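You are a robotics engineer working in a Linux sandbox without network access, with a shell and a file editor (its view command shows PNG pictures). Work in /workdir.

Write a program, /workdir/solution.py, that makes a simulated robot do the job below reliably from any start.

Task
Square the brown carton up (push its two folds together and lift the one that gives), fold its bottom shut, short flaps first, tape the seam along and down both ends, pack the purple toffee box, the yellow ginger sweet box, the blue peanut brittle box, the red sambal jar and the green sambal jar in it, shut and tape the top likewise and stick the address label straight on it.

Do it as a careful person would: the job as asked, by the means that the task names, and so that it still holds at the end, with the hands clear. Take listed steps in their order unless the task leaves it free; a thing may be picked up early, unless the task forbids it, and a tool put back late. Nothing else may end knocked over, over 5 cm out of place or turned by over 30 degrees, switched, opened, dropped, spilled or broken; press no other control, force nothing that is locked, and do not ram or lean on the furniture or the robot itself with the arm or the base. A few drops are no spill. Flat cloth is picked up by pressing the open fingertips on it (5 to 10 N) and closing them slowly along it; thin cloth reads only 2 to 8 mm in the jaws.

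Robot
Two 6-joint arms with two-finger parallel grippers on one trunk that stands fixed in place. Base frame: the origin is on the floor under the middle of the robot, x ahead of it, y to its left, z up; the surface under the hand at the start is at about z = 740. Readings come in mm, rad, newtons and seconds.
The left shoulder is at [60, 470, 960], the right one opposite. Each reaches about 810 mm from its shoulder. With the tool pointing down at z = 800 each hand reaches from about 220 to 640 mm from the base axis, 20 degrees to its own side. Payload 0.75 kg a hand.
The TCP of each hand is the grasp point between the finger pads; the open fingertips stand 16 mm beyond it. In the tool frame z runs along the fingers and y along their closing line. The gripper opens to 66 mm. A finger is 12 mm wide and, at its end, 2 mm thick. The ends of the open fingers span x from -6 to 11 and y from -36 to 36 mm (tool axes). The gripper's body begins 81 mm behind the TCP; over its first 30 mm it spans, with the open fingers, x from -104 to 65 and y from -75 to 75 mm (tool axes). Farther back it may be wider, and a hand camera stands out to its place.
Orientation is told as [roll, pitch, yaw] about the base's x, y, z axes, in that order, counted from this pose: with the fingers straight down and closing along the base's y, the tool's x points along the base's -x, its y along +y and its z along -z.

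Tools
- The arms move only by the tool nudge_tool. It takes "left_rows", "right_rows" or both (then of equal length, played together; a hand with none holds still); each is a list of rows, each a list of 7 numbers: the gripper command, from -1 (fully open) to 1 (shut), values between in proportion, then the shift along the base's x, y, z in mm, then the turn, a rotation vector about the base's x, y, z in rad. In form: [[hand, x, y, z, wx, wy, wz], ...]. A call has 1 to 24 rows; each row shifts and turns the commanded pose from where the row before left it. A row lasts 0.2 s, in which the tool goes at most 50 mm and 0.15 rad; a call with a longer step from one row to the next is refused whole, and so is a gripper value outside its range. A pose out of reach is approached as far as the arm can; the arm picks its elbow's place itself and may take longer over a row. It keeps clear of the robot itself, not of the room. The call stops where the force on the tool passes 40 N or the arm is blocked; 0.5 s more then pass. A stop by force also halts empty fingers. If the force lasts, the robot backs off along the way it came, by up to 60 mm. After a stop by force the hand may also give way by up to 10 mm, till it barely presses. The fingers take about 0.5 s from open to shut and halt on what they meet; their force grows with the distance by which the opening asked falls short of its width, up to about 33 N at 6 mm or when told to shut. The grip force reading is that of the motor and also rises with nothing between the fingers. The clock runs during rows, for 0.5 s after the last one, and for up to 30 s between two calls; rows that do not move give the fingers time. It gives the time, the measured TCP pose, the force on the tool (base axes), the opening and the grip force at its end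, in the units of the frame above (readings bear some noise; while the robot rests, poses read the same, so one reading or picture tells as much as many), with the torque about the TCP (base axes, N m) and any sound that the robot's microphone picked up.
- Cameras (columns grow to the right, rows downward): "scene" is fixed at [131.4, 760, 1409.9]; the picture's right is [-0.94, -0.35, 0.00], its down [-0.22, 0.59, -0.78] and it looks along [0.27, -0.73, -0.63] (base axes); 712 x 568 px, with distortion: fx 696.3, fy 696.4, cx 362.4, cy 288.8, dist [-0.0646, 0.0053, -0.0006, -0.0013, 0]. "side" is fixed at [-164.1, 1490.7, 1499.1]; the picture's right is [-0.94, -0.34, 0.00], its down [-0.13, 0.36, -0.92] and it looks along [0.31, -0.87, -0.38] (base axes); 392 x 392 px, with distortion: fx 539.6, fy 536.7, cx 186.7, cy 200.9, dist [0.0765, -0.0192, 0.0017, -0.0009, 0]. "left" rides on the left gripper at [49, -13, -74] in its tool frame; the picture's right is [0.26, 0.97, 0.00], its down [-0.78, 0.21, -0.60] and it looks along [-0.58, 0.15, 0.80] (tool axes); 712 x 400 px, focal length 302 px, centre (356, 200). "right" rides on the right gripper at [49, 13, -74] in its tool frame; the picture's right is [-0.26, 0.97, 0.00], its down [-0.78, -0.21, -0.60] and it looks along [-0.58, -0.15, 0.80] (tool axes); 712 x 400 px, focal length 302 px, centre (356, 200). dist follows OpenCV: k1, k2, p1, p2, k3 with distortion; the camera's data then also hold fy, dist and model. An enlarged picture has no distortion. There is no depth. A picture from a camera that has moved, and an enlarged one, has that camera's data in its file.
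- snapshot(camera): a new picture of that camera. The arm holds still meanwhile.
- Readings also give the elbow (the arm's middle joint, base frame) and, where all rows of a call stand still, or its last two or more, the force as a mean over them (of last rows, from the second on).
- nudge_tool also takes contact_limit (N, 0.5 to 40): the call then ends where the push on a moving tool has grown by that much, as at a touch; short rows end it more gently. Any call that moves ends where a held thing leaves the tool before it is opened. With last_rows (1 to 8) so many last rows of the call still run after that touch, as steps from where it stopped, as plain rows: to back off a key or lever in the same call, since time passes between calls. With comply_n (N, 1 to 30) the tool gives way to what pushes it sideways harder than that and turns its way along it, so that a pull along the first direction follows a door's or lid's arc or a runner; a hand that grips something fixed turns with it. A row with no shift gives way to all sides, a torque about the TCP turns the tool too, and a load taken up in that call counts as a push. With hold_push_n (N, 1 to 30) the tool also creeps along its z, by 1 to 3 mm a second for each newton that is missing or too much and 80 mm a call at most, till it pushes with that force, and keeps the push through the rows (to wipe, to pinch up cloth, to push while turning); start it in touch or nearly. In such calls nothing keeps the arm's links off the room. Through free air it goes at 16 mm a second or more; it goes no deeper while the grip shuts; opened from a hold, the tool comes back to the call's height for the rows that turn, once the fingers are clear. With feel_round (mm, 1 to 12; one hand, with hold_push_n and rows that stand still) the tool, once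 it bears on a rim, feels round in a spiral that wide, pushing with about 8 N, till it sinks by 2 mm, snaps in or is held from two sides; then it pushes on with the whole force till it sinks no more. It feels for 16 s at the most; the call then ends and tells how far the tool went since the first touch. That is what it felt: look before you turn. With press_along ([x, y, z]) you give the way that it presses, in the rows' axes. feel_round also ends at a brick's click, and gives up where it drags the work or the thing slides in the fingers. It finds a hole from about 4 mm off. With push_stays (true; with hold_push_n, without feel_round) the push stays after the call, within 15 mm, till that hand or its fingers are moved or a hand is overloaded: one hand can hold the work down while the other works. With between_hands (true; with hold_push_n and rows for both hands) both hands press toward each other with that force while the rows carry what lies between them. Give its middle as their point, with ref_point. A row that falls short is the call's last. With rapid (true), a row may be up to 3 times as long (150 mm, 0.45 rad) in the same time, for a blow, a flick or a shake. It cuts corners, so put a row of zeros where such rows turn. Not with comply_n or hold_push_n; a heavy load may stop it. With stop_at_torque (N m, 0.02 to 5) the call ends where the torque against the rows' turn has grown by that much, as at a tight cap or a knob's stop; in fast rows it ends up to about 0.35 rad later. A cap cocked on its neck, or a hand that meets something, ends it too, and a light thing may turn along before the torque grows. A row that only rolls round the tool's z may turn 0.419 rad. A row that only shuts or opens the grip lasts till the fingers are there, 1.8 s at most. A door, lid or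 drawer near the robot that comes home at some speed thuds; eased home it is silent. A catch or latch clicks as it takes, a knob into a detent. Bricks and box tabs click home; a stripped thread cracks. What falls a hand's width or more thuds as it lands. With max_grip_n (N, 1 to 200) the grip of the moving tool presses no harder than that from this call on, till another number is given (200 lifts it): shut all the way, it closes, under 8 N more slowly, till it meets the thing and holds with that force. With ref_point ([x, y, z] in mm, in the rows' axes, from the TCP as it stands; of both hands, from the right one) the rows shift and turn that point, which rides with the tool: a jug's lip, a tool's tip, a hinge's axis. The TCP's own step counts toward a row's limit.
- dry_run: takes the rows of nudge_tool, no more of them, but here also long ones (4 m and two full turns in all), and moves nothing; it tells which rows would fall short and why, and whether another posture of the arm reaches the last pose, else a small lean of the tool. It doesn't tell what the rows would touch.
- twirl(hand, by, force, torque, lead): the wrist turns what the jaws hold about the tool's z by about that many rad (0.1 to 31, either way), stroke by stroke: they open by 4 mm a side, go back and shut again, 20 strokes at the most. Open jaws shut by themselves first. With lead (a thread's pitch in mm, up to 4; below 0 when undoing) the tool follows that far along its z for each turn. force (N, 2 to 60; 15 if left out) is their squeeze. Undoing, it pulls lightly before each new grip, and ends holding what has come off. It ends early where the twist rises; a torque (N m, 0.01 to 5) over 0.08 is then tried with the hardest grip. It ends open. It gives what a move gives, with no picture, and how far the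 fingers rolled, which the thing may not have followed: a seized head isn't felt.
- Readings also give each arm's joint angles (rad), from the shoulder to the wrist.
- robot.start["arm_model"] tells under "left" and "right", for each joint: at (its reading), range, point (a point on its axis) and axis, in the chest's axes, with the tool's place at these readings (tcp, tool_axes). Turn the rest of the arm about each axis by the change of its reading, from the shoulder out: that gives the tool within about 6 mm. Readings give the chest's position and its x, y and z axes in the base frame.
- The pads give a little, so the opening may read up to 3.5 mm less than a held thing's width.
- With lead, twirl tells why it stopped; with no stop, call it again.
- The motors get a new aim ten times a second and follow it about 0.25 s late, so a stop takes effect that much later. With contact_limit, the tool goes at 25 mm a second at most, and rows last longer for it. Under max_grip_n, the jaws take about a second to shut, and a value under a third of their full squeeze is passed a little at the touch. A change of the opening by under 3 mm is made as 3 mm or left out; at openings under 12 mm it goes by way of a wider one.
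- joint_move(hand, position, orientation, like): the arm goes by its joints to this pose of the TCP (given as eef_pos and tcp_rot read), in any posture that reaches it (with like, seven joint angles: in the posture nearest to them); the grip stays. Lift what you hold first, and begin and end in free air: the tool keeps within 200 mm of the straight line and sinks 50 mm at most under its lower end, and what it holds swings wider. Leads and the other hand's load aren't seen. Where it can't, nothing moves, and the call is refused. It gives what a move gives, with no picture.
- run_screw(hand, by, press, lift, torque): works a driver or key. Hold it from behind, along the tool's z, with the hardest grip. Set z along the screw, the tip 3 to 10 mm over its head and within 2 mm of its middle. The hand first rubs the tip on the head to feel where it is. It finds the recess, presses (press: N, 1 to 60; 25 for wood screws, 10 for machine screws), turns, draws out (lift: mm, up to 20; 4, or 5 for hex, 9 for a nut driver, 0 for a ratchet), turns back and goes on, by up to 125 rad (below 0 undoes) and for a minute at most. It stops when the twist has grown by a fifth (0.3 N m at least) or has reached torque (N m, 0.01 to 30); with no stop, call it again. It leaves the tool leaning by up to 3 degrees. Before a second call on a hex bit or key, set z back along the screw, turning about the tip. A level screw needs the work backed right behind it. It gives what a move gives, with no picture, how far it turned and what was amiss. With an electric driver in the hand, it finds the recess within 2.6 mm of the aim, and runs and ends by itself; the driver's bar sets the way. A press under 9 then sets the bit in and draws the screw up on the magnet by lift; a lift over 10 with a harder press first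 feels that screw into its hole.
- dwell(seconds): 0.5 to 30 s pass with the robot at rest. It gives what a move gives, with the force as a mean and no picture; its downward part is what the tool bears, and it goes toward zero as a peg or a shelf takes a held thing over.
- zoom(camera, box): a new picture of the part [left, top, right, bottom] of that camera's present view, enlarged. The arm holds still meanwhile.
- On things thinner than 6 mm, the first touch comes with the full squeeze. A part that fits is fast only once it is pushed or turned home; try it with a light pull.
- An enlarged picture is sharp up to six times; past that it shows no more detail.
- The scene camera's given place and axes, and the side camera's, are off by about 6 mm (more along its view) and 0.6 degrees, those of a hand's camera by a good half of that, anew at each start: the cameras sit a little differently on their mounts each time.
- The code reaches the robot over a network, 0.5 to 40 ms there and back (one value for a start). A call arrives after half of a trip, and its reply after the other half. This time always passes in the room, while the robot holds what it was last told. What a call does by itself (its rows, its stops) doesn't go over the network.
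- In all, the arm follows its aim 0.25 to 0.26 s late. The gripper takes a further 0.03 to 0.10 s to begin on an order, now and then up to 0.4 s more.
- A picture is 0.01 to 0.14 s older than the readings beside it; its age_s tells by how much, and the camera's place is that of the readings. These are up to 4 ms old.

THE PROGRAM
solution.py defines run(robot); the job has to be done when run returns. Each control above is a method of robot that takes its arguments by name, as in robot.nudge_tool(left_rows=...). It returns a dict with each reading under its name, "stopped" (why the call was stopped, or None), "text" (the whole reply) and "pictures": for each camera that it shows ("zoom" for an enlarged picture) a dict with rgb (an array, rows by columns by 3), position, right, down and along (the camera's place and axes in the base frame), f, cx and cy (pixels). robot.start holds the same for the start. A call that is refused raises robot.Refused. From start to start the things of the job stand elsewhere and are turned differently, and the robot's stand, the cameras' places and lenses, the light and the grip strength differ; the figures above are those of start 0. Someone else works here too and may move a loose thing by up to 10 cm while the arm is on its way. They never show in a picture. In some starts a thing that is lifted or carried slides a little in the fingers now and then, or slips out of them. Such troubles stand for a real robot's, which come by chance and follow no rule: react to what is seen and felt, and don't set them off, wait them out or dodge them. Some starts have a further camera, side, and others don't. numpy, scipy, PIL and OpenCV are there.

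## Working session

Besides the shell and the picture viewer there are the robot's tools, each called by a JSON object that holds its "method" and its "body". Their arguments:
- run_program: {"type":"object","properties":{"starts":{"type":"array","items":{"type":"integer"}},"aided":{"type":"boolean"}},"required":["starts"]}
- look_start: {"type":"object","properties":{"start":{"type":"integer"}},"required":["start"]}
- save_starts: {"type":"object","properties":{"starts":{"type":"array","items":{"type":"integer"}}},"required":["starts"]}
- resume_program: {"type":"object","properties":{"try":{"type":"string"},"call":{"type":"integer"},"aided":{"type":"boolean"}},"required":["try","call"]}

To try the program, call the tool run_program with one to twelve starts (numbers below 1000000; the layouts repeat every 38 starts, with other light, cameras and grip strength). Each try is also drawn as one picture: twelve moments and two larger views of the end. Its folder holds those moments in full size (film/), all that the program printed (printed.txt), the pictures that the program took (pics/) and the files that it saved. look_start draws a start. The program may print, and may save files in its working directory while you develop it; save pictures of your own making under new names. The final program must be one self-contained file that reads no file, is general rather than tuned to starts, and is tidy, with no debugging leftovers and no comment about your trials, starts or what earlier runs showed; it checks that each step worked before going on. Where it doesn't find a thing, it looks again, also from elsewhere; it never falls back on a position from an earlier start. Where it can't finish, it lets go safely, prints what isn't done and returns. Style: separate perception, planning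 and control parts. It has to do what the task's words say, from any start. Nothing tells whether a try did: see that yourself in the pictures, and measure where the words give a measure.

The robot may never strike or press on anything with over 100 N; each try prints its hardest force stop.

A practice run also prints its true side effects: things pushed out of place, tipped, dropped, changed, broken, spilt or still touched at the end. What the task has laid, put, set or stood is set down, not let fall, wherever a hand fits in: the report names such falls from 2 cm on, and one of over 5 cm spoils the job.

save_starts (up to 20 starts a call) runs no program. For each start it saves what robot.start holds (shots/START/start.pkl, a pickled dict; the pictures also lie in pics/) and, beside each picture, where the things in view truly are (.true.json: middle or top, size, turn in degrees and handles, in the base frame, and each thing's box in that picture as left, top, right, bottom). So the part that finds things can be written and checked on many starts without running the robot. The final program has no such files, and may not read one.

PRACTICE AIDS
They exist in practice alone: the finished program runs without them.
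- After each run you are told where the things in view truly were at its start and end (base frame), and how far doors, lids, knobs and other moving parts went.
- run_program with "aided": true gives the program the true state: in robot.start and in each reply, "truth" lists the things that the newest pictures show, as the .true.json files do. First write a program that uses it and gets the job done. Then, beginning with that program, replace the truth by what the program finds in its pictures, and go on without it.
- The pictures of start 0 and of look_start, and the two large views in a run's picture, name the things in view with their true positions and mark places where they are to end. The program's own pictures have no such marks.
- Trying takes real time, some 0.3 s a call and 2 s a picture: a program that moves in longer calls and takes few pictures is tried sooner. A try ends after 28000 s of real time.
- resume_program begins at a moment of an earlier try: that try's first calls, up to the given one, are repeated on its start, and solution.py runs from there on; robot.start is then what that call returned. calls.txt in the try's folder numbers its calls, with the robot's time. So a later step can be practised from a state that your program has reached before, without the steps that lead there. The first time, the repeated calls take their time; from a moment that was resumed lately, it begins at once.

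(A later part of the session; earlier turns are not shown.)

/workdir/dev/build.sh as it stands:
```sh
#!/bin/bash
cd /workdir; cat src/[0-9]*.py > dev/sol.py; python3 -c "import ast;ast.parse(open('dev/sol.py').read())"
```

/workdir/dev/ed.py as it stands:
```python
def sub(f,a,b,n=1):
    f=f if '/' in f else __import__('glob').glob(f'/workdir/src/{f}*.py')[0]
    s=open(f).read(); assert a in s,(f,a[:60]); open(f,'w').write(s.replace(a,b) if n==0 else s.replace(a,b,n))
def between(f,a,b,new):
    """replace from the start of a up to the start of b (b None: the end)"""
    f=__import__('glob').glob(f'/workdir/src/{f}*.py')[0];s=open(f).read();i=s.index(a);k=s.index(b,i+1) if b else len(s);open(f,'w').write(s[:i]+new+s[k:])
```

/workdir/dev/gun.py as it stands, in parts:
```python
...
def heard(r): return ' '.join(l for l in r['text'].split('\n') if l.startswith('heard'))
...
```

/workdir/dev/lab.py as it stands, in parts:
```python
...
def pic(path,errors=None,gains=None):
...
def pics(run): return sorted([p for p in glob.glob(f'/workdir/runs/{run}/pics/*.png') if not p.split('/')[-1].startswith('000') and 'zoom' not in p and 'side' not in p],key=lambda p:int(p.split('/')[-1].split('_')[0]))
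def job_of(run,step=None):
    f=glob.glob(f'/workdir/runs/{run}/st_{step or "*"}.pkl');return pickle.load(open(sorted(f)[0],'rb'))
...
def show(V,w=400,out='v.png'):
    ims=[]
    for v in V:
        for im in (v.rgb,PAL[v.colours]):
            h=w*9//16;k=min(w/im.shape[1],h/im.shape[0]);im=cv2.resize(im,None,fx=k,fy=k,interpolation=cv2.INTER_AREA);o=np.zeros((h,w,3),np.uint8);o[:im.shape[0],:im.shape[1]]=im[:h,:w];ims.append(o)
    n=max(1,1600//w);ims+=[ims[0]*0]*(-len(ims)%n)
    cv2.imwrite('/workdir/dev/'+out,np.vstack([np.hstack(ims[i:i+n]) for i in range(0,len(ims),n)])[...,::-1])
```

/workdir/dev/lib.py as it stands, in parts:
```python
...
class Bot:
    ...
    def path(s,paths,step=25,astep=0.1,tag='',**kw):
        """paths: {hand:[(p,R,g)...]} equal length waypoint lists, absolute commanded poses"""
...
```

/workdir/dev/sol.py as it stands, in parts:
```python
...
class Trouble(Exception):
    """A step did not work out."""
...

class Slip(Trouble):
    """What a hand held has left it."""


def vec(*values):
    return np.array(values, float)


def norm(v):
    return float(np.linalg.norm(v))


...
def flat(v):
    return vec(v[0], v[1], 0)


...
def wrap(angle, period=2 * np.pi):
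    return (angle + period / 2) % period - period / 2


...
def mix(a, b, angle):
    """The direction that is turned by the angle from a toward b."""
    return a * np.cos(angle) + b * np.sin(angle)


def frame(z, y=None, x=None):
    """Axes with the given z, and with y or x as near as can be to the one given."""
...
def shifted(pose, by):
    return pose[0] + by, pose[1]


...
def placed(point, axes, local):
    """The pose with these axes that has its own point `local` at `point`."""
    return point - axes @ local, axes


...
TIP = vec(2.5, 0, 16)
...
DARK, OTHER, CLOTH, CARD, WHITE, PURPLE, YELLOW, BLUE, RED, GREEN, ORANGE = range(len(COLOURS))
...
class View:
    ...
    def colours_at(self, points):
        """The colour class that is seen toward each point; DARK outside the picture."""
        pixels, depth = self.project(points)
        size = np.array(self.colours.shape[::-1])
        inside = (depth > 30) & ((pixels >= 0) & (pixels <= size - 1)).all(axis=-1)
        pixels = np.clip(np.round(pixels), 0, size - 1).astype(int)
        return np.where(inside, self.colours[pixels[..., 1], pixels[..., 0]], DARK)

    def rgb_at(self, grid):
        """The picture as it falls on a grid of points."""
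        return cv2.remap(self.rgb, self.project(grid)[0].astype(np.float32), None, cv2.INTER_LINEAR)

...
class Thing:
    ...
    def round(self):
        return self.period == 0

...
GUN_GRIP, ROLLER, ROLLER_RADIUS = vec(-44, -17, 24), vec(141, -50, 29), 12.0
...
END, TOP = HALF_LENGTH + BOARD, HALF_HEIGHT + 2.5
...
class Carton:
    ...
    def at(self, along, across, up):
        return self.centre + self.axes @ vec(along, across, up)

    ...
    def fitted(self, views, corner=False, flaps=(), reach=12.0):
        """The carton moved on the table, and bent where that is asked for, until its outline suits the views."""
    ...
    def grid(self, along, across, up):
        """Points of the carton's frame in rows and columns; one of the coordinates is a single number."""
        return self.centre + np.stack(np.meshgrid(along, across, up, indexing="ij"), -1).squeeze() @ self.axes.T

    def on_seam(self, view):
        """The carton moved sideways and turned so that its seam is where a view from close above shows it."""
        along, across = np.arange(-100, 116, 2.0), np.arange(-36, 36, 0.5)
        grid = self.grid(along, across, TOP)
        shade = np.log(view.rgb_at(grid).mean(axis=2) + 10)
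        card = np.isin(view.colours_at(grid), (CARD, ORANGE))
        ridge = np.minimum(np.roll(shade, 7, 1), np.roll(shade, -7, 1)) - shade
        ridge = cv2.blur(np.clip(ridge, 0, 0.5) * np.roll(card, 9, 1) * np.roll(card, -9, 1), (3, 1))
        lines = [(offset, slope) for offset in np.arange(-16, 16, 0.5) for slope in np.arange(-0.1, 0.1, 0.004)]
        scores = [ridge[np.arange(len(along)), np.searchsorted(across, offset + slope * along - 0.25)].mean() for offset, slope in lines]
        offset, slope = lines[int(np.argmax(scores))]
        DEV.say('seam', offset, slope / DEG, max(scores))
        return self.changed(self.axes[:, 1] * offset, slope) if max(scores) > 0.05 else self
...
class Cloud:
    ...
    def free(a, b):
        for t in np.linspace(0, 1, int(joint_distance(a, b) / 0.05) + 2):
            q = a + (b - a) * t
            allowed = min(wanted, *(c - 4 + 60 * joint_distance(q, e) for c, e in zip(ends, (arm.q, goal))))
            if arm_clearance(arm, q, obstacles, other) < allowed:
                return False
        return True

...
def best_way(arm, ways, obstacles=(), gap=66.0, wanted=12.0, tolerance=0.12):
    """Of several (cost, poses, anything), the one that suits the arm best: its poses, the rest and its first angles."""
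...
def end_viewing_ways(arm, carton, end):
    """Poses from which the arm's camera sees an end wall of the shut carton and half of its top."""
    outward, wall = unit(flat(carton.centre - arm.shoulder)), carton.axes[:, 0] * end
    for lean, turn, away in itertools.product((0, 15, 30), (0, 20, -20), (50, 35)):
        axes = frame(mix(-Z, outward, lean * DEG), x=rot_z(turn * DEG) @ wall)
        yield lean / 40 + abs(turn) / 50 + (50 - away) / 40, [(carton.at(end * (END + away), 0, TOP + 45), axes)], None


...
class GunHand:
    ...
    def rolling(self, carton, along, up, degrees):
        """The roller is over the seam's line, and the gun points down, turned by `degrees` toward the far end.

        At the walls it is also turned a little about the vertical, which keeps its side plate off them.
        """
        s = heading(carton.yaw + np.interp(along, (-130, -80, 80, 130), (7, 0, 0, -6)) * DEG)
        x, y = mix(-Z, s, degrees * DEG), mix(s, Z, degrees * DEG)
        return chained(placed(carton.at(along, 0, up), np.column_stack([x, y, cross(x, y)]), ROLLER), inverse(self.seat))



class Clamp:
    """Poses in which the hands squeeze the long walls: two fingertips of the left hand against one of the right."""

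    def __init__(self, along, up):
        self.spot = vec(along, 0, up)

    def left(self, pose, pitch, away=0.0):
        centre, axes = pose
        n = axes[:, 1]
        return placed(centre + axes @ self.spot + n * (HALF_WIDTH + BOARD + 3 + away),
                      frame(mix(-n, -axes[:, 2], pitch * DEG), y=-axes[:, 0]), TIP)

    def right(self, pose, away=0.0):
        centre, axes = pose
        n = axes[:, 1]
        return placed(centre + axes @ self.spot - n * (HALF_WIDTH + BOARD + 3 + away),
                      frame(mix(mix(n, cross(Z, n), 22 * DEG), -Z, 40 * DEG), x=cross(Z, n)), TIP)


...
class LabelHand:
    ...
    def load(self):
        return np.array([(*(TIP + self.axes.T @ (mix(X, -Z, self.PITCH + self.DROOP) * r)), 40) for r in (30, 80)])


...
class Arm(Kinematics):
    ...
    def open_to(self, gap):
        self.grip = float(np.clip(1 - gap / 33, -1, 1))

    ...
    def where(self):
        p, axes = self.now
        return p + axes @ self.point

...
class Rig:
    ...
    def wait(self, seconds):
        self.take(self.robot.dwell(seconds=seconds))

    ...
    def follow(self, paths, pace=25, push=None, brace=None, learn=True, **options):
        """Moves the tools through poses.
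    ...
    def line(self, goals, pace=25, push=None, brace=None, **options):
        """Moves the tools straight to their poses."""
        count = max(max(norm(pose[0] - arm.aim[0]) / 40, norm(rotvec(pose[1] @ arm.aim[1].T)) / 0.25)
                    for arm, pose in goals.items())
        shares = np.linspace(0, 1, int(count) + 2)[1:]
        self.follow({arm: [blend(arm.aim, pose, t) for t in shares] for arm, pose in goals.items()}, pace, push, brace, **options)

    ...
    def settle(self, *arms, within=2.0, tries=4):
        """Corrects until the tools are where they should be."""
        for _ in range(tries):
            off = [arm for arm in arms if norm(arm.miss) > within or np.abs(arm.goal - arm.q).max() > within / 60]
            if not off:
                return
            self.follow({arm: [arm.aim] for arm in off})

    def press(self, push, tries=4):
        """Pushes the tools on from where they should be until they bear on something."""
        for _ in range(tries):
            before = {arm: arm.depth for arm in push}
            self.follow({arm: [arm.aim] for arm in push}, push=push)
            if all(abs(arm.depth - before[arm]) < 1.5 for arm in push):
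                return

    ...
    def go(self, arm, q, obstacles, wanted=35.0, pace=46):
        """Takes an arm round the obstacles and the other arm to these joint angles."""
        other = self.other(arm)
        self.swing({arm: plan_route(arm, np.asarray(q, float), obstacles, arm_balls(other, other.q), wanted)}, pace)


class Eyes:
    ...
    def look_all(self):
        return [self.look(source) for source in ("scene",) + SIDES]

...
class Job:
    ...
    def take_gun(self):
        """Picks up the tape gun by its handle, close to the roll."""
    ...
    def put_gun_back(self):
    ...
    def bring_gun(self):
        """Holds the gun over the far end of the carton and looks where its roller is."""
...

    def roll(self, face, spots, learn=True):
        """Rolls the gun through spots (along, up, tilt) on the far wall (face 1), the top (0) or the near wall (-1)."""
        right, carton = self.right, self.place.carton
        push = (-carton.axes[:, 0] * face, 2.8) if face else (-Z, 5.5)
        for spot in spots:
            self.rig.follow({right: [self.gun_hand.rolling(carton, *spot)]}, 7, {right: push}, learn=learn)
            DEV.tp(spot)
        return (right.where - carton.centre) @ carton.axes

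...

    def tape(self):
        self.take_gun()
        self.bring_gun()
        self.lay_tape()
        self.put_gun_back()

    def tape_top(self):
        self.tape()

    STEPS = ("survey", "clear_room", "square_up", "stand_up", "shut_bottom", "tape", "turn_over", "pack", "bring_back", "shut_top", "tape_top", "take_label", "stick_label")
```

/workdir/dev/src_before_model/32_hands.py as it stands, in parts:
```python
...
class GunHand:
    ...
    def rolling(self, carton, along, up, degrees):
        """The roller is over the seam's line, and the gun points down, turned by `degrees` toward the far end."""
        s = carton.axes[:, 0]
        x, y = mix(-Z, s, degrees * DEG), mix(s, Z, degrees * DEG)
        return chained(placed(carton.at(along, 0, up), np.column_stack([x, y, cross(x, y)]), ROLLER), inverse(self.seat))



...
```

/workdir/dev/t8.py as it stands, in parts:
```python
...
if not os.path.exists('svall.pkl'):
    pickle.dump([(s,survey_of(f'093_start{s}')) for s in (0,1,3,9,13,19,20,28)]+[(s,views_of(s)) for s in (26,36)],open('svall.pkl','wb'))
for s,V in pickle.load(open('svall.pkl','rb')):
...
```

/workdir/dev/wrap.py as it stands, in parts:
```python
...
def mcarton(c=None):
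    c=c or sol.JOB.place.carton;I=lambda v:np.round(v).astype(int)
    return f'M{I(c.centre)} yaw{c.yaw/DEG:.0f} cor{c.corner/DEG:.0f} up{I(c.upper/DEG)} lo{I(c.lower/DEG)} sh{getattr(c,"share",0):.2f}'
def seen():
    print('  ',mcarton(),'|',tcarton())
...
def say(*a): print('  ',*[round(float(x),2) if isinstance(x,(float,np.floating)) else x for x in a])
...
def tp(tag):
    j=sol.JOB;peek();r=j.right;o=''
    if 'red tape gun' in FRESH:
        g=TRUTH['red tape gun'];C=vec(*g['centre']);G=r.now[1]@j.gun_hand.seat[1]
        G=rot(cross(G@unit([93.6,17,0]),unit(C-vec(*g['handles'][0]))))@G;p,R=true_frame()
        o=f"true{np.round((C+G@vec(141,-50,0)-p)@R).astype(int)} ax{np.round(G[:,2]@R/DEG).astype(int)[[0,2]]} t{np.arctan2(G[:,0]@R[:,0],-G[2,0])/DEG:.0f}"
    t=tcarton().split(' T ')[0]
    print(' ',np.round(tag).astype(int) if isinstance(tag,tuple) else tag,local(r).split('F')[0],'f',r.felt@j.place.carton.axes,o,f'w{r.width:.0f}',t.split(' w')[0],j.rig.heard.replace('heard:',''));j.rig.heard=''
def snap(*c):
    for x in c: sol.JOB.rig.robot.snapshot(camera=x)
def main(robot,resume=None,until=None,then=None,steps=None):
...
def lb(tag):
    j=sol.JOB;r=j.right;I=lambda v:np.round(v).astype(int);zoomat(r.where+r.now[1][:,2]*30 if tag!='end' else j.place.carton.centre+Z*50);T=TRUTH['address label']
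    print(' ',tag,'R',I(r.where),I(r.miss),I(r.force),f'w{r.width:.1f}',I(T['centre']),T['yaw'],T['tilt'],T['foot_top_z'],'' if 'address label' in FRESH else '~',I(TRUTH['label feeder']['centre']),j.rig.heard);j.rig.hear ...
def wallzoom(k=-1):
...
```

```bash
cd /workdir; cat > /tmp/e.py <<'E'
import sys;sys.path.insert(0,'/workdir/dev')
from ed import *
between('32','        """The roller is over the seam\'s line','        x, y = mix(-Z, s','''        """The roller is over the seam's line, and the gun points down, turned by `degrees` toward the far end."""
        s = carton.axes[:, 0]
''')
between('56','    def roll(self',None,'''    def roll(self, face, spots, newtons, learn=True):
        """Rolls the gun through spots (along, up, tilt) on the far wall (face 1), the top (0) or the near wall (-1)."""
        right, carton = self.right, self.place.carton
        push = -carton.axes[:, 0] * face if face else -Z, newtons
        for spot in spots:
            self.rig.follow({right: [self.gun_hand.rolling(carton, *spot)]}, 7, {right: push}, learn=learn)
            DEV.tp(spot + (newtons,))

    def roll_wall(self, face, heights, tilt, bare):
        """Rolls over an end wall. Where that is bare, it presses harder until tape is heard to come off the roll."""
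        along, before = face * (END + ROLLER_RADIUS), self.rig.heard.count("rip")
        self.right.depth = 2.0
        self.roll(face, [(along, heights[0], tilt)], 3.5)
        for count, up in enumerate(heights[1:-1], 1):
            for newtons in (5, 5.7, 6.4, 7.2):
                self.roll(face, [(along, up, tilt)], newtons)
                if not bare or self.rig.heard.count("rip") >= before + count:
                    break
        self.roll(face, [(along, heights[-1], tilt)], 3.0)

    def anchor(self):
        """The left fingertips hold the carton down beside the seam."""
        rig, left, carton = self.rig, self.left, self.place.carton
        s, n = carton.axes[:, 0], carton.axes[:, 1]
        pose = placed(carton.at(-45, 60, TOP), frame(-Z - n * 0.85 + s * 0.25, y=n), TIP)
        left.open_to(0)
        if norm(left.where - pose[0]) > 120:
            rig.go(left, best_way(left, [(0, [shifted(pose, Z * 30)], None)])[2], self.place.obstacles(), 15)
        rig.line({left: shifted(pose, Z * 12)})
        rig.line({left: pose}, 10)
        rig.press({left: (-Z, 17)}, 2)

    def lay_tape(self, bare):
        """Rolls tape up the far wall, along the seam and down the near wall, and tears it off."""
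        rig, left, right, carton, hand = self.rig, self.left, self.right, self.place.carton, self.gun_hand
        wall, over = END + ROLLER_RADIUS, TOP + ROLLER_RADIUS

        def on_top(*stops):
            self.roll(0, [(along, over, np.interp(along, (-112, 25, 110), (46, 12, -4))) for along in stops], 6.0)

        def hover(*spots):
            rig.follow({right: [hand.rolling(carton, *spot) for spot in spots]}, 10, learn=False)
            DEV.tp(spots[-1])
            return (right.where - carton.centre) @ carton.axes

        rig.line({right: hand.rolling(carton, wall + 14, 2, -18)}, 15)
        rig.settle(right, within=3, tries=2)
        DEV.tp('start')
        self.roll_wall(1, (2, 13, 37, 44), -19, 1 in bare)
        self.roll(1, [(wall, over + 3, -12)], 1.0, learn=False)
        for more in (3, 8, 14):
            if hover((END - 8, over + more, -6))[0] < END:
                break
        on_top(END - 10, END - 14, 80, 45)
        if left.width > 10:
            rig.follow({left: [left.aim]})
            rig.line({left: shifted(left.aim, Z * 25)}, 10)
            self.anchor()
        on_top(20, -8, -40, -75, -112)
        self.roll(0, [(-END - 8, over, 50)], 4.0, learn=False)
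        for more in (2, 7, 13):
            if hover((-wall - more, TOP + 4, 53), (-wall - more, TOP - 8, 56))[2] < TOP - 2:
                break
        self.roll_wall(-1, (44, 37, 13, 2), 58, -1 in bare)
        hover((-155, 4, 50), (-185, 10, 35), (-215, 25, 22), (-235, 55, 12), (-240, 110, 10))
        rig.line({left: shifted(left.aim, Z * 60 + carton.axes[:, 1] * 30)}, 15)

    def see_tape(self):
        """The faces on which tape is missing."""
        rig, carton, obstacles = self.rig, self.place.carton, self.place.obstacles()
        for arm, end in ((self.left, -1), (self.right, 1)):
            arm.open_to(66)
            rig.go(arm, best_way(arm, end_viewing_ways(arm, carton, end), obstacles, wanted=25)[2], obstacles, 20)
        rig.wait(0.5)
        self.place.carton = carton.fitted(views := self.eyes.look_all())
        DEV.seen()
        return self.place.carton.bare_faces(*views[1:])
''')
sub('24','''    def on_seam(self''','''    def bare_faces(self, near, far):
        """Where views of the two ends show no tape, which is redder than card: the near wall (-1), top (0) or far wall (1)."""
        across = np.arange(-66, 66.1, 2.0)

        def redness(view, grid):
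            rgb = view.rgb_at(grid).astype(np.float32) + 5
            red = np.where(np.isin(view.colours_at(grid), (CARD, ORANGE, OTHER)), np.log(rgb[..., 0] / rgb[..., 1]), np.nan)
            middle, beside = (np.ma.median(np.ma.masked_invalid(red[:, part]), axis=1) for part in (abs(across) < 13, abs(across) > 37))
            return (middle - beside).filled(0)

        top = np.max([redness(view, self.grid(np.arange(-108, 109, 6.0), across, TOP)) for view in (near, far)], axis=0)
        walls = {end: redness(view, self.grid(END * end, across, vec(14, 18, 32, 36)).swapaxes(0, 1)) for end, view in ((-1, near), (1, far))}
        DEV.say('tape', np.round(top * 100).astype(int), {k: np.round(v * 100) for k, v in walls.items()})
        return [face for face, red in {0: top, **walls}.items() if np.maximum(red[1:], red[:-1]).min() < 0.06]

    def on_seam(self''')
between('90','    def tape(self)','    def tape_top','''    def tape(self):
        """Tapes the seam that is up, and goes over it again while some of it is seen to be bare."""
        bare = [-1, 0, 1]
        for attempt in range(3):
            if attempt:
                self.anchor()
            self.take_gun()
            self.bring_gun()
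            self.lay_tape(bare)
            self.put_gun_back()
            bare = self.see_tape()
            if not bare:
                return
        raise Trouble("the tape does not cover the seam and both ends")

''')
sub('dev/wrap.py',"j.rig.heard.replace('heard:',''));j.rig.heard=''\ndef snap","news())\nHEARD=[0]\ndef news():\n    h=sol.JOB.rig.heard;o=h[HEARD[0]:];HEARD[0]=len(h);return o.replace('heard:','')\ndef snap")
sub('dev/wrap.py',"j.rig.heard);j.rig.heard=''","news())")
E
python3 /tmp/e.py; bash dev/build.sh; cat dev/lab.py; cat > solution.py <<'F'
import sys,os;sys.path.insert(0,'/workdir/dev')
from wrap import *
def run(robot):
    s=os.getcwd().split('_')[-1]
    main(robot,resume={'28':'101','3':'102'}[s]+f'_{s}:bring_gun'.replace(f'_{s}',f'_start{s}') if 0 else ('101_start28' if s=='start28' else '102_start3')+':bring_gun',steps=[],then=lambda j:(j.lay_tape([-1,0,1]),j.put_gun_back(),print(j.see_tape())))
F
cat > solution.py <<'F'
import sys,os;sys.path.insert(0,'/workdir/dev')
from wrap import *
def run(robot):
    s=os.getcwd().split('_')[-1]
    main(robot,resume=('101_start28' if s=='start28' else '102_start3')+':bring_gun',steps=[],then=lambda j:(j.lay_tape([-1,0,1]),j.put_gun_back(),print(j.see_tape())))
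F
```

```text
from wrap import *
L=pickle.load(open('layouts.pkl','rb'))
def views_of(s):
    views,err,pts=pickle.load(open(f'sv{s}.pkl','rb'))
    gains={src:white_balance([v for v in views if v.source==src]) for src in ('scene',)+SIDES}
    for v in views:
        v.colours=sort_colours(v.rgb*gains[v.source])
    return views
import json,lib
class _A: pass
def pic(path,errors=None,gains=None):
    d=json.load(open(path[:-4]+'.json'));d['rgb']=cv2.imread(path)[...,::-1];src=path[:-4].split('_')[-1];a=None
    if src in SIDES:
        C=np.column_stack([d['right'],d['down'],d['along']]);R=Rotation.from_matrix(C@lib.CAMR[src].T).as_matrix();p=vec(*d['position'])-R@lib.CAMP[src]
        k=Kinematics(src);S=k.solutions((p,R));a=_A();a.q=S[0] if S else vec(*WATCH[src])
        if not S or joint_margin(a.q)<0: a.q=k.nearest(np.clip(a.q,JOINT_LOW,JOINT_HIGH),(p,R))
    v=View(d,src,a,(gains or {}).get(src,1.0));v.name=path.split('/')[-1]
    if errors: v.place,v.axes=v.corrected(errors[src],Kinematics(src) if a else None)
    return v
def pics(run): return sorted([p for p in glob.glob(f'/workdir/runs/{run}/pics/*.png') if not p.split('/')[-1].startswith('000') and 'zoom' not in p and 'side' not in p],key=lambda p:int(p.split('/')[-1].split('_')[0]))
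def job_of(run,step=None):
    f=glob.glob(f'/workdir/runs/{run}/st_{step or "*"}.pkl');return pickle.load(open(sorted(f)[0],'rb'))
def survey_of(run):
    j=job_of(run)[0];V=[pic(p,j.eyes.errors) for p in pics(run)[:27]]
    gains={src:white_balance([v for v in V if v.source==src]) for src in ('scene',)+SIDES}
    for v in V: v.gains=gains[v.source];v.colours=sort_colours(v.rgb*v.gains)
    return V
PAL=np.array([(0,0,0),(128,128,128),(120,200,255),(170,120,60),(255,255,255),(160,0,200),(255,255,0),(0,0,255),(255,0,0),(0,200,0),(255,140,0)],np.uint8)
def show(V,w=400,out='v.png'):
    ims=[]
    for v in V:
        for im in (v.rgb,PAL[v.colours]):
            h=w*9//16;k=min(w/im.shape[1],h/im.shape[0]);im=cv2.resize(im,None,fx=k,fy=k,interpolation=cv2.INTER_AREA);o=np.zeros((h,w,3),np.uint8);o[:im.shape[0],:im.shape[1]]=im[:h,:w];ims.append(o)
    n=max(1,1600//w);ims+=[ims[0]*0]*(-len(ims)%n)
    cv2.imwrite('/workdir/dev/'+out,np.vstack([np.hstack(ims[i:i+n]) for i in range(0,len(ims),n)])[...,::-1])
```

```bash
cd /workdir/dev; cat > t10.py <<'E'
from lab import *
sol.DEV=sys.modules['wrap']
for run in sys.argv[1:]:
    j=job_of(run,'see_tape')[0];P=pics(run)
    V=[pic([p for p in P if k in p][-1],j.eyes.errors,j.eyes.gains) for k in ('scene','left','right')]
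    c=j.place.carton.fitted(V);print(mcarton(c),c.bare_faces(*V[1:]))
E
python3 t10.py 101_start28 102_start3
```

```text
   tape [26 26 27 28 27 26 27 27 27 26 26 26 26 25 24 24 23 23 22 22 22 21 21 21 22 21 20 19 18 17 17 16 17 17 18 14 15] {-1: array([0., 0., 2., 2.], dtype=float32), 1: array([-1., -1., -1., -0.], dtype=float32)}
M[400 -72 876] yaw-38 cor90 up[90 90 90 90] lo[0 0 0 0] sh0.99 [-1, 1]
   tape [19 21 22 24 25 26 25 27 28 27 28 28 28 28 28 27 27 26 26 26 25 24 25 24 24 24 24 24 22 21 20 19 19 17 13 13 13] {-1: array([-0., -1.,  1.,  1.], dtype=float32), 1: array([1., 0., 0., 1.], dtype=float32)}
M[389 -71 876] yaw-36 cor90 up[90 90 90 90] lo[0 0 0 0] sh0.99 [-1, 1]
```

{"method": "resume_program", "body": {"try": "102_start3", "call": 267, "aided": true}}

```text
start 3: the program ran to its end; ended at 447 s after 88 calls; force stops 0; side effects: none; picture: runs/104_start3/film.png
truly, at the start (base frame, mm): brown carton middle [414.0, -7.0, 742.0], turned -85.0 degrees; purple toffee box middle [335.0, 192.0, 756.0], turned -92.0 degrees; brown carton inside top [370.0, -11.0, 828.0], turned -85.0 degrees; yellow ginger sweet box middle [447.0, 317.0, 755.0], turned -151.0 degrees; blue peanut brittle box middle [524.0, 213.0, 757.0], turned 12.0 degrees; red sambal jar middle [260.0, 163.0, 770.0], turned -19.0 degrees; green sambal jar middle [258.0, 315.0, 770.0], turned 127.0 degrees; address label middle [623.0, -304.0, 815.0], turned -113.0 degrees; brown carton front bottom flap middle [321.0, -16.0, 742.0], turned to 0.0 degrees (shut 90.0, open 0.0); brown carton left bottom flap middle [321.0, 20.0, 749.0], turned to 0.0 degrees (shut 90.0, open 0.0); brown carton back bottom flap middle [337.0, -185.0, 752.0], turned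 to 0.0 degrees (shut 90.0, open 0.0); brown carton left wall middle [411.0, 28.0, 749.0], turned to 2.0 degrees (shut 90.0, open 0.0); brown carton back wall middle [430.0, -176.0, 752.0], turned to 178.0 degrees (shut 90.0, open 0.0); brown carton right bottom flap middle [344.0, -219.0, 745.0], turned to -0.0 degrees (shut 90.0, open 0.0); brown carton right wall middle [433.0, -211.0, 745.0], turned to 2.0 degrees (shut 90.0, open 0.0); brown carton front top flap middle [507.0, 2.0, 742.0], turned to 0.0 degrees (shut 90.0, open 0.0)
truly, at the end (base frame, mm): brown carton middle [282.0, -83.0, 876.0], turned -28.0 degrees; purple toffee box middle [356.0, 494.0, 756.0], turned 1.0 degrees; brown carton inside top [323.0, -6.0, 921.0], turned -28.0 degrees; yellow ginger sweet box middle [452.0, 404.0, 755.0], turned -179.0 degrees; blue peanut brittle box middle [525.0, 494.0, 757.0], turned 0.0 degrees; red sambal jar middle [285.0, 403.0, 770.0], turned 94.0 degrees; green sambal jar middle [224.0, 272.0, 770.0], turned 128.0 degrees; address label middle [623.0, -304.0, 815.0], turned -113.0 degrees; brown carton left bottom flap middle [251.0, 33.0, 923.0], turned to 90.0 degrees (shut 90.0, open 0.0); brown carton left wall middle [212.0, 52.0, 876.0], turned to 91.9 degrees (shut 90.0, open 0.0); brown carton front bottom flap middle [302.0, -45.0, 927.0], turned to 90.3 degrees (shut 90.0, open 0.0); brown carton back bottom flap middle [338.0, 35.0, 927.0], turned to 90.3 degrees (shut 90.0, open 0.0); brown carton back wall middle [358.0, 73.0, 876.0], turned to 88.1 degrees (shut 90.0, open 0.0); brown carton right bottom flap middle [389.0, -43.0, 923.0], turned to 90.0 degrees (shut 90.0, open 0.0); brown carton right wall middle [428.0, -61.0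, 876.0], turned to 91.9 degrees (shut 90.0, open 0.0); brown carton left top flap middle [213.0, 51.0, 787.0], turned to 1.3 degrees (shut 90.0, open 0.0)
truly, parts that move: brown carton front bottom flap turns from 90 (shut) to 0 (open) degrees: 0 at the start, 0 to 90.3 on the way, 90.3 at the end; brown carton left bottom flap turns from 90 (shut) to 0 (open) degrees: 0 at the start, 0 to 90.1 on the way, 90 at the end; brown carton back bottom flap turns from 90 (shut) to 0 (open) degrees: 0 at the start, 0 to 90.3 on the way, 90.3 at the end; brown carton left wall turns from 90 (shut) to 0 (open) degrees: 2 at the start, 2 to 91.9 on the way, 91.9 at the end; brown carton back wall turns from 90 (shut) to 0 (open) degrees: 178 at the start, 88.1 to 178 on the way, 88.1 at the end; brown carton right bottom flap turns from 90 (shut) to 0 (open) degrees: -0 at the start, -0 to 90.2 on the way, 90 at the end; brown carton right wall turns from 90 (shut) to 0 (open) degrees: 2 at the start, 2 to 91.9 on the way, 91.9 at the end; brown carton front top flap turns from 90 (shut) to 0 (open) degrees: 0 at the start, 0 to 3.4 on the way, 3.4 at the end
```

```bash
cd /workdir; cut -c1-170 runs/104_start3/log.txt | sed 's/ -3.\/90//'
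```

```text
  start R[149   1   5]m[ 1 -1 -3] f [0.2 0.8 0.7] true[149   6   8] ax[-1 -5] t-17 w22 T[334, -144, 878] 
  [136   2 -19   4] R[137  -2  -1]m[-1  2  3] f [4.4 0.5 1.3] true[137   2   2] ax[-2 -5] t-18 w22 T[334, -144, 878] 
  [136  13 -19   5] R[132   0  14]m[ 4  0 -1] f [ 2.9  0.4 -1.6] true[138   6  14] ax[ 0 -6] t-17 w22 T[333, -145, 878] 
  [136  13 -19   6] R[126   0  11]m[9 0 2] f [ 5.3  2.  -0.4] true[137   5  10] ax[-1 -5] t-15 w22 T[332, -145, 878]  rip
  [136  37 -19   5] R[121  -1  35]m[15  1  2] f [ 4.3 -1.2  0.3] true[139   8  29] ax[-1 -5] t-13 w22 T[328, -145, 877]  rip
  [136  44 -19   3] R[120   0  41]m[15  0  3] f [5.3 2.  0.7] true[138   8  37] ax[-1 -6] t-13 w22 T[328, -145, 877] 
  [136  68 -12   1] R[116   1  65]m[20 -1  3] f [-0.4  0.6 -0.6] true[121  11  69] ax[ 0 -6] t-10 w22 T[327, -145, 876]  rip
  [116  68  -6] R[118   0  66]m[-2  0  2] f [1.  1.6 1.1] true[125   8  70] ax[ 1 -6] t-3 w22 T[327, -145, 876] 
  [114  65  -4   6] R[127  -7  54]m[-14   7  11] f [1.8 1.4 3.1] true[134   2  59] ax[ 1 -5] t-0 w22 T[327, -145, 876]  rip
  [110  65  -4   6] R[131 -11  37]m[-21  11  28] f [4.  0.  1.3] true[139  -3  39] ax[ 1 -4] t1 w22 T[327, -145, 876]  rip
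  [80 65  2  6] R[108 -12  13]m[-28  12  53] f [7.3 0.8 0.8] true[141   2  15] ax[ 1 -4] t13 w24 T[324, -146, 876]  rip
  [45 65  8  6] R[ 78 -11  11]m[-33  11  54] f [12.   1.9  4.7] true[147  15  21] ax[ 3 -2] t27 w31 T[305, -150, 876] 
  [20 65 13  6] R[ 30 -15   6]m[-10  15  59] f [11.2  5.4 -2.4] true[139 -48   6] ax[-7 -2] t22 w24 T[281, -92, 876] -28/90 
  [-8 65 20  6] R[-8 -6 24]m[ 0  6 41] f [12.6  1.3  3.2] true[137 -40  42] ax[-5 -2] t39 w33 T[281, -92, 876] -28/90 
  [303]  heard: snap
  [-40  65  28   6] R[-103    0   33]m[63  0 32] f [ 5.2 -5.4 14.6] true[ 59 -25  65] ax[-2 -3] t48 w39 T[281, -92, 876] -28/90  snap
  [-75  65  37   6] R[-95  -2  38]m[20  2 27] f [ 2.9 -1.9  8.7] true[ 34 -37  65] ax[-8  0] t51 w29 T[281, -92, 876] -28/90 
  [-112   65   46    6] R[-125   -6   35]m[13  6 30] f [ 1.5 -0.2  3.6] true[ -5 -41  67] ax[-10   1] t59 w27 T[281, -92, 876] -28/90 
  [-132   65   50    4] R[-138   -2   33]m[ 7  2 32] f [ 1.3 -0.6  3.1] true[-20 -36  67] ax[-9  1] t64 w27 T[281, -92, 876] -28/90 
  [-138   45   56] R[-140    4   63]m[  3  -4 -18] f [0.4 0.4 6.9] true[-46 -29  65] ax[-8 -1] t60 w22 T[281, -91, 876] -28/90 
  [-143   45   56] R[-145    4   65]m[  2  -4 -20] f [0.4 0.4 6.6] true[-51 -26  66] ax[-7 -2] t60 w22 T[281, -91, 876] -28/90 
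  [-149   45   56] R[-151    5   66]m[  3  -5 -21] f [ 0.3 -0.9  6.8] true[-59 -24  65] ax[-8 -2] t60 w22 T[281, -91, 876] -28/90 
  [-136   44   58    4] R[-122    5   62]m[-14  -5 -18] f [-1.9 -0.   7. ] true[-29 -30  66] ax[-9 -1] t64 w22 T[281, -91, 876] -28/90 
  [-136   37   58    5] R[-99   4  55]m[-36  -4 -18] f [-0.9  0.5  8.8] true[ -2 -33  65] ax[-9  0] t66 w23 T[281, -91, 876] -28/90 
  [-136   37   58    6] R[-65   0  48]m[-71   0 -11] f [-0.9 -0.8 10.4] true[ 36 -41  66] ax[-9  0] t68 w23 T[281, -91, 876] -28/90 
  [-136   37   58    6] R[-65   1  46]m[-70  -1  -9] f [ 0.9  0.7 10.1] true[ 35 -41  65] ax[-10   0] t68 w24 T[281, -91, 876] -28/90 
  [-136   37   58    7] R[-75   0  40]m[-61   0  -3] f [2.3 0.  8.4] true[ 31 -42  67] ax[-10   1] t70 w24 T[281, -91, 876] -28/90 
  [-136   13   58    5] R[-92  -1  19]m[-44   1  -6] f [ 1.9 -1.9 13.2] true[ 24 -48  66] ax[-10   1] t76 w28 T[281, -91, 876] -28/90 
  [-136   13   58    6] R[-93   0  17]m[-43   0  -4] f [ 2.8 -1.5 14.1] true[ 24 -48  65] ax[-10   1] t76 w28 T[281, -91, 876] -28/90 
  [-136   13   58    6] R[-93   1  17]m[-43  -1  -4] f [ 2.  -3.6 15. ] true[ 23 -49  64] ax[-11   1] t75 w28 T[281, -91, 876] -28/90 
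  [-136   13   58    7] R[-93   1  17]m[-42  -1  -4] f [ 2.  -3.7 14.4] true[ 24 -48  65] ax[-11   1] t75 w28 T[281, -91, 876] -28/90 
  [-136    2   58    3] R[-99   2   7]m[-37  -2  -5] f [ 2.6 -3.4 18.4] true[ 24 -50  65] ax[-11   0] t77 w31 T[281, -91, 876] -28/90 
  [-240  110   10] R[-325  -19  107]m[85 19  3] f [-0.4  0.8 -1.2] true[-256   -3   81] ax[-5 -5] t-2 w22 T[281, -91, 876] -28/90 
   M[320  -8 876] yaw-28 cor90 up[90 90 90 90] lo[0 0 0 0] sh0.99 | T[282, -83, 876] -28/90 w92,92 B 90 90 90 90 T 1 0~ 4~ 2~
   tape [ 0  0  0  0  0  0  0  0  1  0  1  0  0  0  0  0  0 -1  0  1  1  0 -1 -1  0  0 -1  0  1  0  0  1  0  1  1  6 25] {-1: array([ 1., -0., -1.,  0.], dtype=float32), 
[0, -1]
== then 355
```

```bash
cd /workdir/dev; cat > t11.py <<'E'
from lab import *
run=sys.argv[1];j=job_of(run,'then')[0];R=pickle.load(open(f'/workdir/runs/{run}/rec.pkl','rb'));c=job_of('102_start3','bring_gun')[0].place.carton
for k,r in enumerate([r for r in R if r[0]=='left'][:14]):
    p,A=j.left.pose(r[2]);print(k,(p+A@TIP-c.centre)@c.axes,r[3]@c.axes)
E
python3 t11.py 104_start3
```

```text
0 [-59.1   2.   54.1] [ 5.4  1.4 16.7]
1 [-59.1   2.   54.1] [ 4.3  2.5 16.7]
2 [-59.1   2.   54.1] [ 4.9  3.1 16.7]
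3 [-59.6   0.9  54.1] [ 3.6  1.9 16.8]
4 [-59.6   0.9  54.1] [ 2.3  2.1 15.9]
5 [-60.2   0.5  53.9] [ 1.7  1.5 16.1]
6 [-62.9  -2.8  53.4] [-0.3  1.9 16.6]
7 [-62.9  -2.8  53.4] [-0.   3.1 16.6]
8 [-63.2  -2.5  53.3] [ 2.7  3.3 15. ]
9 [-63.2  -2.5  53.3] [ 1.1  2.7 15.4]
10 [-63.2  -2.5  53.3] [ 1.3  2.1 16.1]
11 [-63.   -3.1  53.9] [ 0.7  2.3 16.9]
12 [-65.   -5.8  53.7] [-1.7  3.5 17. ]
13 [-73.4 -17.1  52.4] [-5.4  1.8 18.9]
```

```bash
cd /workdir; cat > /tmp/e.py <<'E'
import sys;sys.path.insert(0,'/workdir/dev')
from ed import *
between('56','    def roll(self','    def see_tape','''    def anchor(self):
        rig, left = self.rig, self.left
        left.open_to(0)
        rig.go(left, best_way(left, [(0, [shifted(anchor_pose(self.place.carton), Z * 30)], None)])[2], self.place.obstacles(), 15)
        press_beside_seam(rig, self.place.carton)

    def lay_tape(self, bare):
        for _ in range(3):
            self.bring_gun()
            taping = Taping(self.rig, self.place.carton, self.gun_hand, bare)
            try:
                return taping.run()
            except Astray:
                taping.lift()
        raise Trouble("the tape gun does not stay on the carton")

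''')
sub('90','''            self.bring_gun()
''','')
sub('10','''class Slip(Trouble):''','''class Astray(Trouble):
    """A tool has slid off what it pressed on."""


class Slip(Trouble):''')
sub('32','''


class Clamp:''','''

def anchor_pose(carton):
    """Where the shut left fingers hold the carton down and leave the seam free."""
    s, n = carton.axes[:, 0], carton.axes[:, 1]
    return placed(carton.at(-45, 60, TOP), frame(-Z - n * 0.85 + s * 0.25, y=n), TIP)


class Clamp:''')
open('/workdir/src/44_taping.py','w').write('''def press_beside_seam(rig, carton):
    rig.line({rig.left: shifted(anchor_pose(carton), Z * 12)})
    rig.line({rig.left: anchor_pose(carton)}, 10)
    rig.press({rig.left: (-Z, Taping.HOLD)}, 2)


class Taping:
    """One pass of the tape gun: up the far wall (face 1), along the top (0) and down the near wall (-1).

    The left hand holds the carton down, and so also tells when it slides. A spot is (along, up, tilt of the gun).
    """

    HOLD, WALL, OVER = 17, END + ROLLER_RADIUS, TOP + ROLLER_RADIUS

    def __init__(self, rig, carton, hand, bare):
        self.rig, self.carton, self.hand, self.bare = rig, carton, hand, bare
        self.held_at = rig.left.where

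    def move(self, spots, pace, push=None, learn=False):
        """Returns where the roller has got to in the carton's frame."""
        left, right, carton = self.rig.left, self.rig.right, self.carton
        carton.centre, self.held_at = carton.centre + flat(left.where - self.held_at), left.where
        self.rig.follow({right: [self.hand.rolling(carton, *spot) for spot in spots]}, pace, push and {right: push}, learn=learn)
        DEV.tp(spots[-1] + (push[1] * 10 if push else 0,))
        return (right.where - carton.centre) @ carton.axes

    def back_up(self, face):
        """The left hand leans against the push that is to come."""
        left = self.rig.left
        self.rig.follow({left: [left.aim]}, push={left: (-Z, self.HOLD)}, brace={left: self.carton.axes[:, 0] * face * 3.5}, learn=False)

    def on_top(self, stops, newtons=6.0):
        for along in stops:
            spot = along, self.OVER, np.interp(along, (-112, 25, 110), (46, 12, -4))
            if self.move([spot], 7, (-Z, newtons), True)[2] < self.OVER - 15:
                raise Astray("the roller has run off the top")

    def on_wall(self, face, heights, tilt):
        """Where the wall is bare, it is pressed harder until tape is heard to come off the roll."""
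        rig, inward, before = self.rig, -self.carton.axes[:, 0] * face, self.rig.heard.count("rip")
        rig.right.depth = 2.0

        def press(up, newtons):
            if self.move([(face * self.WALL, up, tilt)], 7, (inward, newtons), True)[0] * face < self.WALL - 32:
                raise Astray("the roller has run off the wall")

        press(heights[0], 3.5)
        for count, up in enumerate(heights[1:-1], 1):
            for newtons in (4.0, 4.8, 5.5, 6.2, 7.0):
                press(up, newtons)
                if newtons > 5 and face not in self.bare or rig.heard.count("rip") >= before + count:
                    break
            rig.right.effort = min(rig.right.effort, 0.0)
        press(heights[-1], 2.5)

    def run(self):
        rig, left = self.rig, self.rig.left
        self.back_up(1)
        rig.line({rig.right: self.hand.rolling(self.carton, self.WALL + 14, 2, -18)}, 15)
        rig.settle(rig.right, within=3, tries=2)
        self.on_wall(1, (2, 13, 38, 44), -19)
        self.move([(self.WALL, self.OVER + 4, -12)], 7, (-self.carton.axes[:, 0], 0.5))
        for more in (5, 10, 16):
            if self.move([(END - 20, self.OVER + more, -5)], 10)[0] < END - 10:
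                break
        self.back_up(0)
        self.on_top([END - 21], 4.0)
        self.on_top([END - 17, END - 17, 80, 45])
        if left.width > 10:
            rig.follow({left: [left.aim]})
            rig.line({left: shifted(left.aim, Z * 25)}, 10)
            left.open_to(0)
            press_beside_seam(rig, self.carton)
            self.held_at = left.where
        self.on_top([20, -8, -40, -75, -98, -111])
        self.move([(-END - 8, self.OVER, 50)], 7, (-Z, 4.0))
        for more in (2, 7, 13):
            if self.move([(-self.WALL - more, TOP + 4, 53), (-self.WALL - more, TOP - 8, 56)], 10)[2] < TOP - 2:
                break
        self.back_up(-1)
        self.on_wall(-1, (44, 37, 13, 2), 58)
        self.move([(-155, 4, 50), (-185, 10, 35), (-215, 25, 22), (-235, 55, 12), (-240, 110, 10)], 10)
        rig.line({left: shifted(left.aim, Z * 60 + self.carton.axes[:, 1] * 30)}, 15)

    def lift(self):
        """Takes the gun off the carton, wherever it is."""
        right, carton = self.rig.right, self.carton
        along = (right.where - carton.centre) @ carton.axes[:, 0]
        away = shifted(right.now, carton.axes[:, 0] * 30 * np.sign(along) * (abs(along) > 90))
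        self.rig.follow({right: [away, shifted(away, Z * (carton.centre[2] + 110 - right.where[2]))]}, 12, learn=False)


''')
E
python3 /tmp/e.py; bash dev/build.sh; cat > solution.py <<'F'
import sys,os;sys.path.insert(0,'/workdir/dev')
from wrap import *
def run(robot):
    s=os.getcwd().split('_')[-1]
    main(robot,resume=('101_start28' if s=='start28' else '102_start3')+':bring_gun',steps=[],then=lambda j:(Taping(j.rig,j.place.carton,j.gun_hand,[-1,0,1]).run(),j.put_gun_back(),print(j.see_tape())))
F
```

```text
(no output)
```

{"method": "resume_program", "body": {"try": "102_start3", "call": 267, "aided": true}}

```text
start 3: the program ran to its end; ended at 436 s after 77 calls; force stops 0; side effects: none; picture: runs/105_start3/film.png
truly, at the start (base frame, mm): brown carton middle [414.0, -7.0, 742.0], turned -85.0 degrees; purple toffee box middle [335.0, 192.0, 756.0], turned -92.0 degrees; brown carton inside top [370.0, -11.0, 828.0], turned -85.0 degrees; yellow ginger sweet box middle [447.0, 317.0, 755.0], turned -151.0 degrees; blue peanut brittle box middle [524.0, 213.0, 757.0], turned 12.0 degrees; red sambal jar middle [260.0, 163.0, 770.0], turned -19.0 degrees; green sambal jar middle [258.0, 315.0, 770.0], turned 127.0 degrees; address label middle [623.0, -304.0, 815.0], turned -113.0 degrees; brown carton front bottom flap middle [321.0, -16.0, 742.0], turned to 0.0 degrees (shut 90.0, open 0.0); brown carton left bottom flap middle [321.0, 20.0, 749.0], turned to 0.0 degrees (shut 90.0, open 0.0); brown carton back bottom flap middle [337.0, -185.0, 752.0], turned to 0.0 degrees (shut 90.0, open 0.0); brown carton left wall middle [411.0, 28.0, 749.0], turned to 2.0 degrees (shut 90.0, open 0.0); brown carton back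 wall middle [430.0, -176.0, 752.0], turned to 178.0 degrees (shut 90.0, open 0.0); brown carton right bottom flap middle [344.0, -219.0, 745.0], turned to -0.0 degrees (shut 90.0, open 0.0); brown carton right wall middle [433.0, -211.0, 745.0], turned to 2.0 degrees (shut 90.0, open 0.0); brown carton front top flap middle [507.0, 2.0, 742.0], turned to 0.0 degrees (shut 90.0, open 0.0)
truly, at the end (base frame, mm): brown carton middle [336.0, -137.0, 876.0], turned -35.0 degrees; purple toffee box middle [356.0, 494.0, 756.0], turned 1.0 degrees; brown carton inside top [386.0, -66.0, 921.0], turned -35.0 degrees; yellow ginger sweet box middle [452.0, 404.0, 755.0], turned -179.0 degrees; blue peanut brittle box middle [525.0, 494.0, 757.0], turned 0.0 degrees; red sambal jar middle [285.0, 403.0, 770.0], turned 94.0 degrees; green sambal jar middle [224.0, 272.0, 770.0], turned 128.0 degrees; address label middle [623.0, -304.0, 815.0], turned -113.0 degrees; brown carton right bottom flap middle [453.0, -112.0, 923.0], turned to 90.1 degrees (shut 90.0, open 0.0); brown carton left bottom flap middle [323.0, -23.0, 923.0], turned to 90.0 degrees (shut 90.0, open 0.0); brown carton right wall middle [487.0, -138.0, 876.0], turned to 88.2 degrees (shut 90.0, open 0.0); brown carton left wall middle [289.0, 3.0, 876.0], turned to 88.2 degrees (shut 90.0, open 0.0); brown carton back bottom flap middle [415.0, -33.0, 927.0], turned to 90.3 degrees (shut 90.0, open 0.0); brown carton front bottom flap middle [361.0, -101.0, 927.0], turned to 90.2 degrees (shut 90.0, open 0.0); brown carton left top flap middle [289.0, 3.0, 787.0], turned to -0.0 degrees (shut 90.0, open 0.0); brown carton right top flap middle [487.0, -138.0, 787.0], turned to 0.0 degrees (shut 90.0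, open 0.0)
truly, parts that move: brown carton front bottom flap turns from 90 (shut) to 0 (open) degrees: 0 at the start, 0 to 90.3 on the way, 90.2 at the end; brown carton left bottom flap turns from 90 (shut) to 0 (open) degrees: 0 at the start, 0 to 90 on the way, 90 at the end; brown carton back bottom flap turns from 90 (shut) to 0 (open) degrees: 0 at the start, 0 to 90.3 on the way, 90.3 at the end; brown carton left wall turns from 90 (shut) to 0 (open) degrees: 2 at the start, 2 to 88.3 on the way, 88.2 at the end; brown carton back wall turns from 90 (shut) to 0 (open) degrees: 178 at the start, 91.7 to 178 on the way, 91.8 at the end; brown carton right bottom flap turns from 90 (shut) to 0 (open) degrees: -0 at the start, -0 to 90.1 on the way, 90.1 at the end; brown carton right wall turns from 90 (shut) to 0 (open) degrees: 2 at the start, 2 to 88.2 on the way, 88.2 at the end; brown carton front top flap turns from 90 (shut) to 0 (open) degrees: 0 at the start, 0 to 0 on the way, 0 at the end
```

```bash
cd /workdir; cut -c1-190 runs/105_start3/log.txt | sed 's/ -3.\/90//;s/ ax\[[^]]*\]//;s/  */ /g'
```

```text
 [136 2 -19 35] R[135 0 4]m[ 1 0 -2] f [4.5 0.9 0.5] true[139 4 7] t-17 w22 T[336, -144, 876] 
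 [136 13 -19 40] R[133 0 16]m[ 3 0 -3] f [ 2.6 -0. -0.6] true[140 4 16] t-16 w22 T[336, -144, 876] rip
 [136 38 -19 40] R[132 -1 39]m[ 3 1 -1] f [ 3.6 -0.1 -0.3] true[137 2 41] t-16 w22 T[336, -144, 876] rip
 [136 44 -19 25] R[133 -2 45]m[ 3 2 -1] f [ 2.3 0.4 -0.2] true[139 1 46] t-16 w22 T[336, -144, 876] 
 [136 69 -12 5] R[130 -1 70]m[ 5 1 -1] f [-0.6 0.8 -0.9] true[135 2 74] t-10 w22 T[336, -144, 876] 
 [104 70 -5 0] R[105 -1 72]m[-1 1 -2] f [0.6 1.8 0.8] true[106 3 77] t-3 w22 T[336, -144, 876] 
 [103 65 -3 40] R[107 -5 61]m[-4 5 4] f [0.4 1.3 2.4] true[109 -2 66] t0 w22 T[335, -144, 876] 
 [107 65 -3 60] R[110 -3 61]m[-3 3 4] f [ 0.3 -0.8 6.8] true[109 -1 66] t-2 w22 T[335, -144, 876] rip
 [107 65 -3 60] R[111 -3 61]m[-4 3 4] f [ 0.2 -1. 4.1] true[110 0 65] t-2 w22 T[335, -144, 876] 
 [80 65 2 60] R[85 -2 61]m[-5 2 4] f [1.5 1.9 5.8] true[84 -1 66] t3 w22 T[335, -144, 876] rip
 [45 65 8 60] R[49 -2 61]m[-4 2 4] f [1.3 1.9 6. ] true[46 -1 66] t9 w22 T[335, -144, 876] rip
 [20 65 13 60] R[20 -1 62]m[0 1 3] f [1. 1.1 6.2] true[22 -1 66] t14 w22 T[335, -144, 876] rip, rip
 [-8 65 20 60] R[-3 -3 60]m[-5 3 5] f [1.5 0.1 9.5] true[-5 -2 66] t21 w22 T[335, -144, 876] rip
 [-40 65 28 60] R[-39 -2 60]m[-1 2 5] f [ 0.9 -0.5 5.6] true[-39 0 66] t29 w22 T[335, -144, 876] rip
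 [-75 65 37 60] R[-73 0 61]m[-2 0 4] f [1.4 0.2 6.3] true[-73 0 66] t38 w22 T[335, -144, 876] rip, rip
 [-98 65 43 60] R[-97 -1 61]m[0 1 4] f [1.5 0.1 5.3] true[-97 1 66] t44 w22 T[335, -144, 876] rip
 [-111 65 46 60] R[-109 -1 60]m[-2 1 5] f [ 1.5 -0.4 5.6] true[-109 2 67] t48 w22 T[335, -144, 876] rip
 [-132 65 50 40] R[-138 -6 49]m[ 7 6 16] f [ 0.5 0.4 -1.2] true[-141 -5 52] t50 w22 T[335, -144, 876] 
 [-138 45 56 0] R[-140 -3 43]m[2 3 2] f [-0. 0.4 0.2] true[-141 -2 48] t57 w22 T[335, -144, 876] 
 [-136 44 58 35] R[-129 -2 44]m[-7 2 0] f [-2.4 0.9 0.4] true[-134 1 47] t59 w22 T[335, -144, 876] 
 [-136 37 58 40] R[-127 -1 34]m[-9 1 3] f [-5.1 -0.6 1.5] true[-134 0 33] t58 w22 T[335, -144, 876] 
 [-136 37 58 48] R[-125 -2 34]m[-11 2 3] f [-4.8 0.4 1.4] true[-135 1 32] t57 w22 T[335, -144, 876] rip
 [-136 13 58 40] R[-126 -1 15]m[-10 1 -2] f [-4.5 0.5 1. ] true[-134 1 12] t55 w22 T[335, -144, 876] rip
 [-136 2 58 25] R[-126 -2 3]m[-10 2 -1] f [-1.8 -0.5 0.6] true[-133 0 0] t56 w22 T[335, -144, 876] 
 [326] heard: snap
 [-240 110 10 0] R[-244 -1 111]m[ 4 1 -1] f [-0.7 -1.4 -1.2] true[-253 3 112] t8 w22 T[335, -144, 876] snap
 M[389 -71 876] yaw-35 cor90 up[90 90 90 90] lo[0 0 0 0] sh0.99 | T[336, -137, 876] w88,88 B 90 90 90 90 T -0 0 4~ 1~
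 tape [22 22 22 24 25 27 26 26 27 29 28 27 29 28 27 27 26 26 26 26 25 24 24 25 25 25 25 24 24 21 20 19 18 19 18 14 14] {-1: array([31., 29., 30., 31.], dtype=float32), 1: array([31., 31., 
[]
== then 344
```

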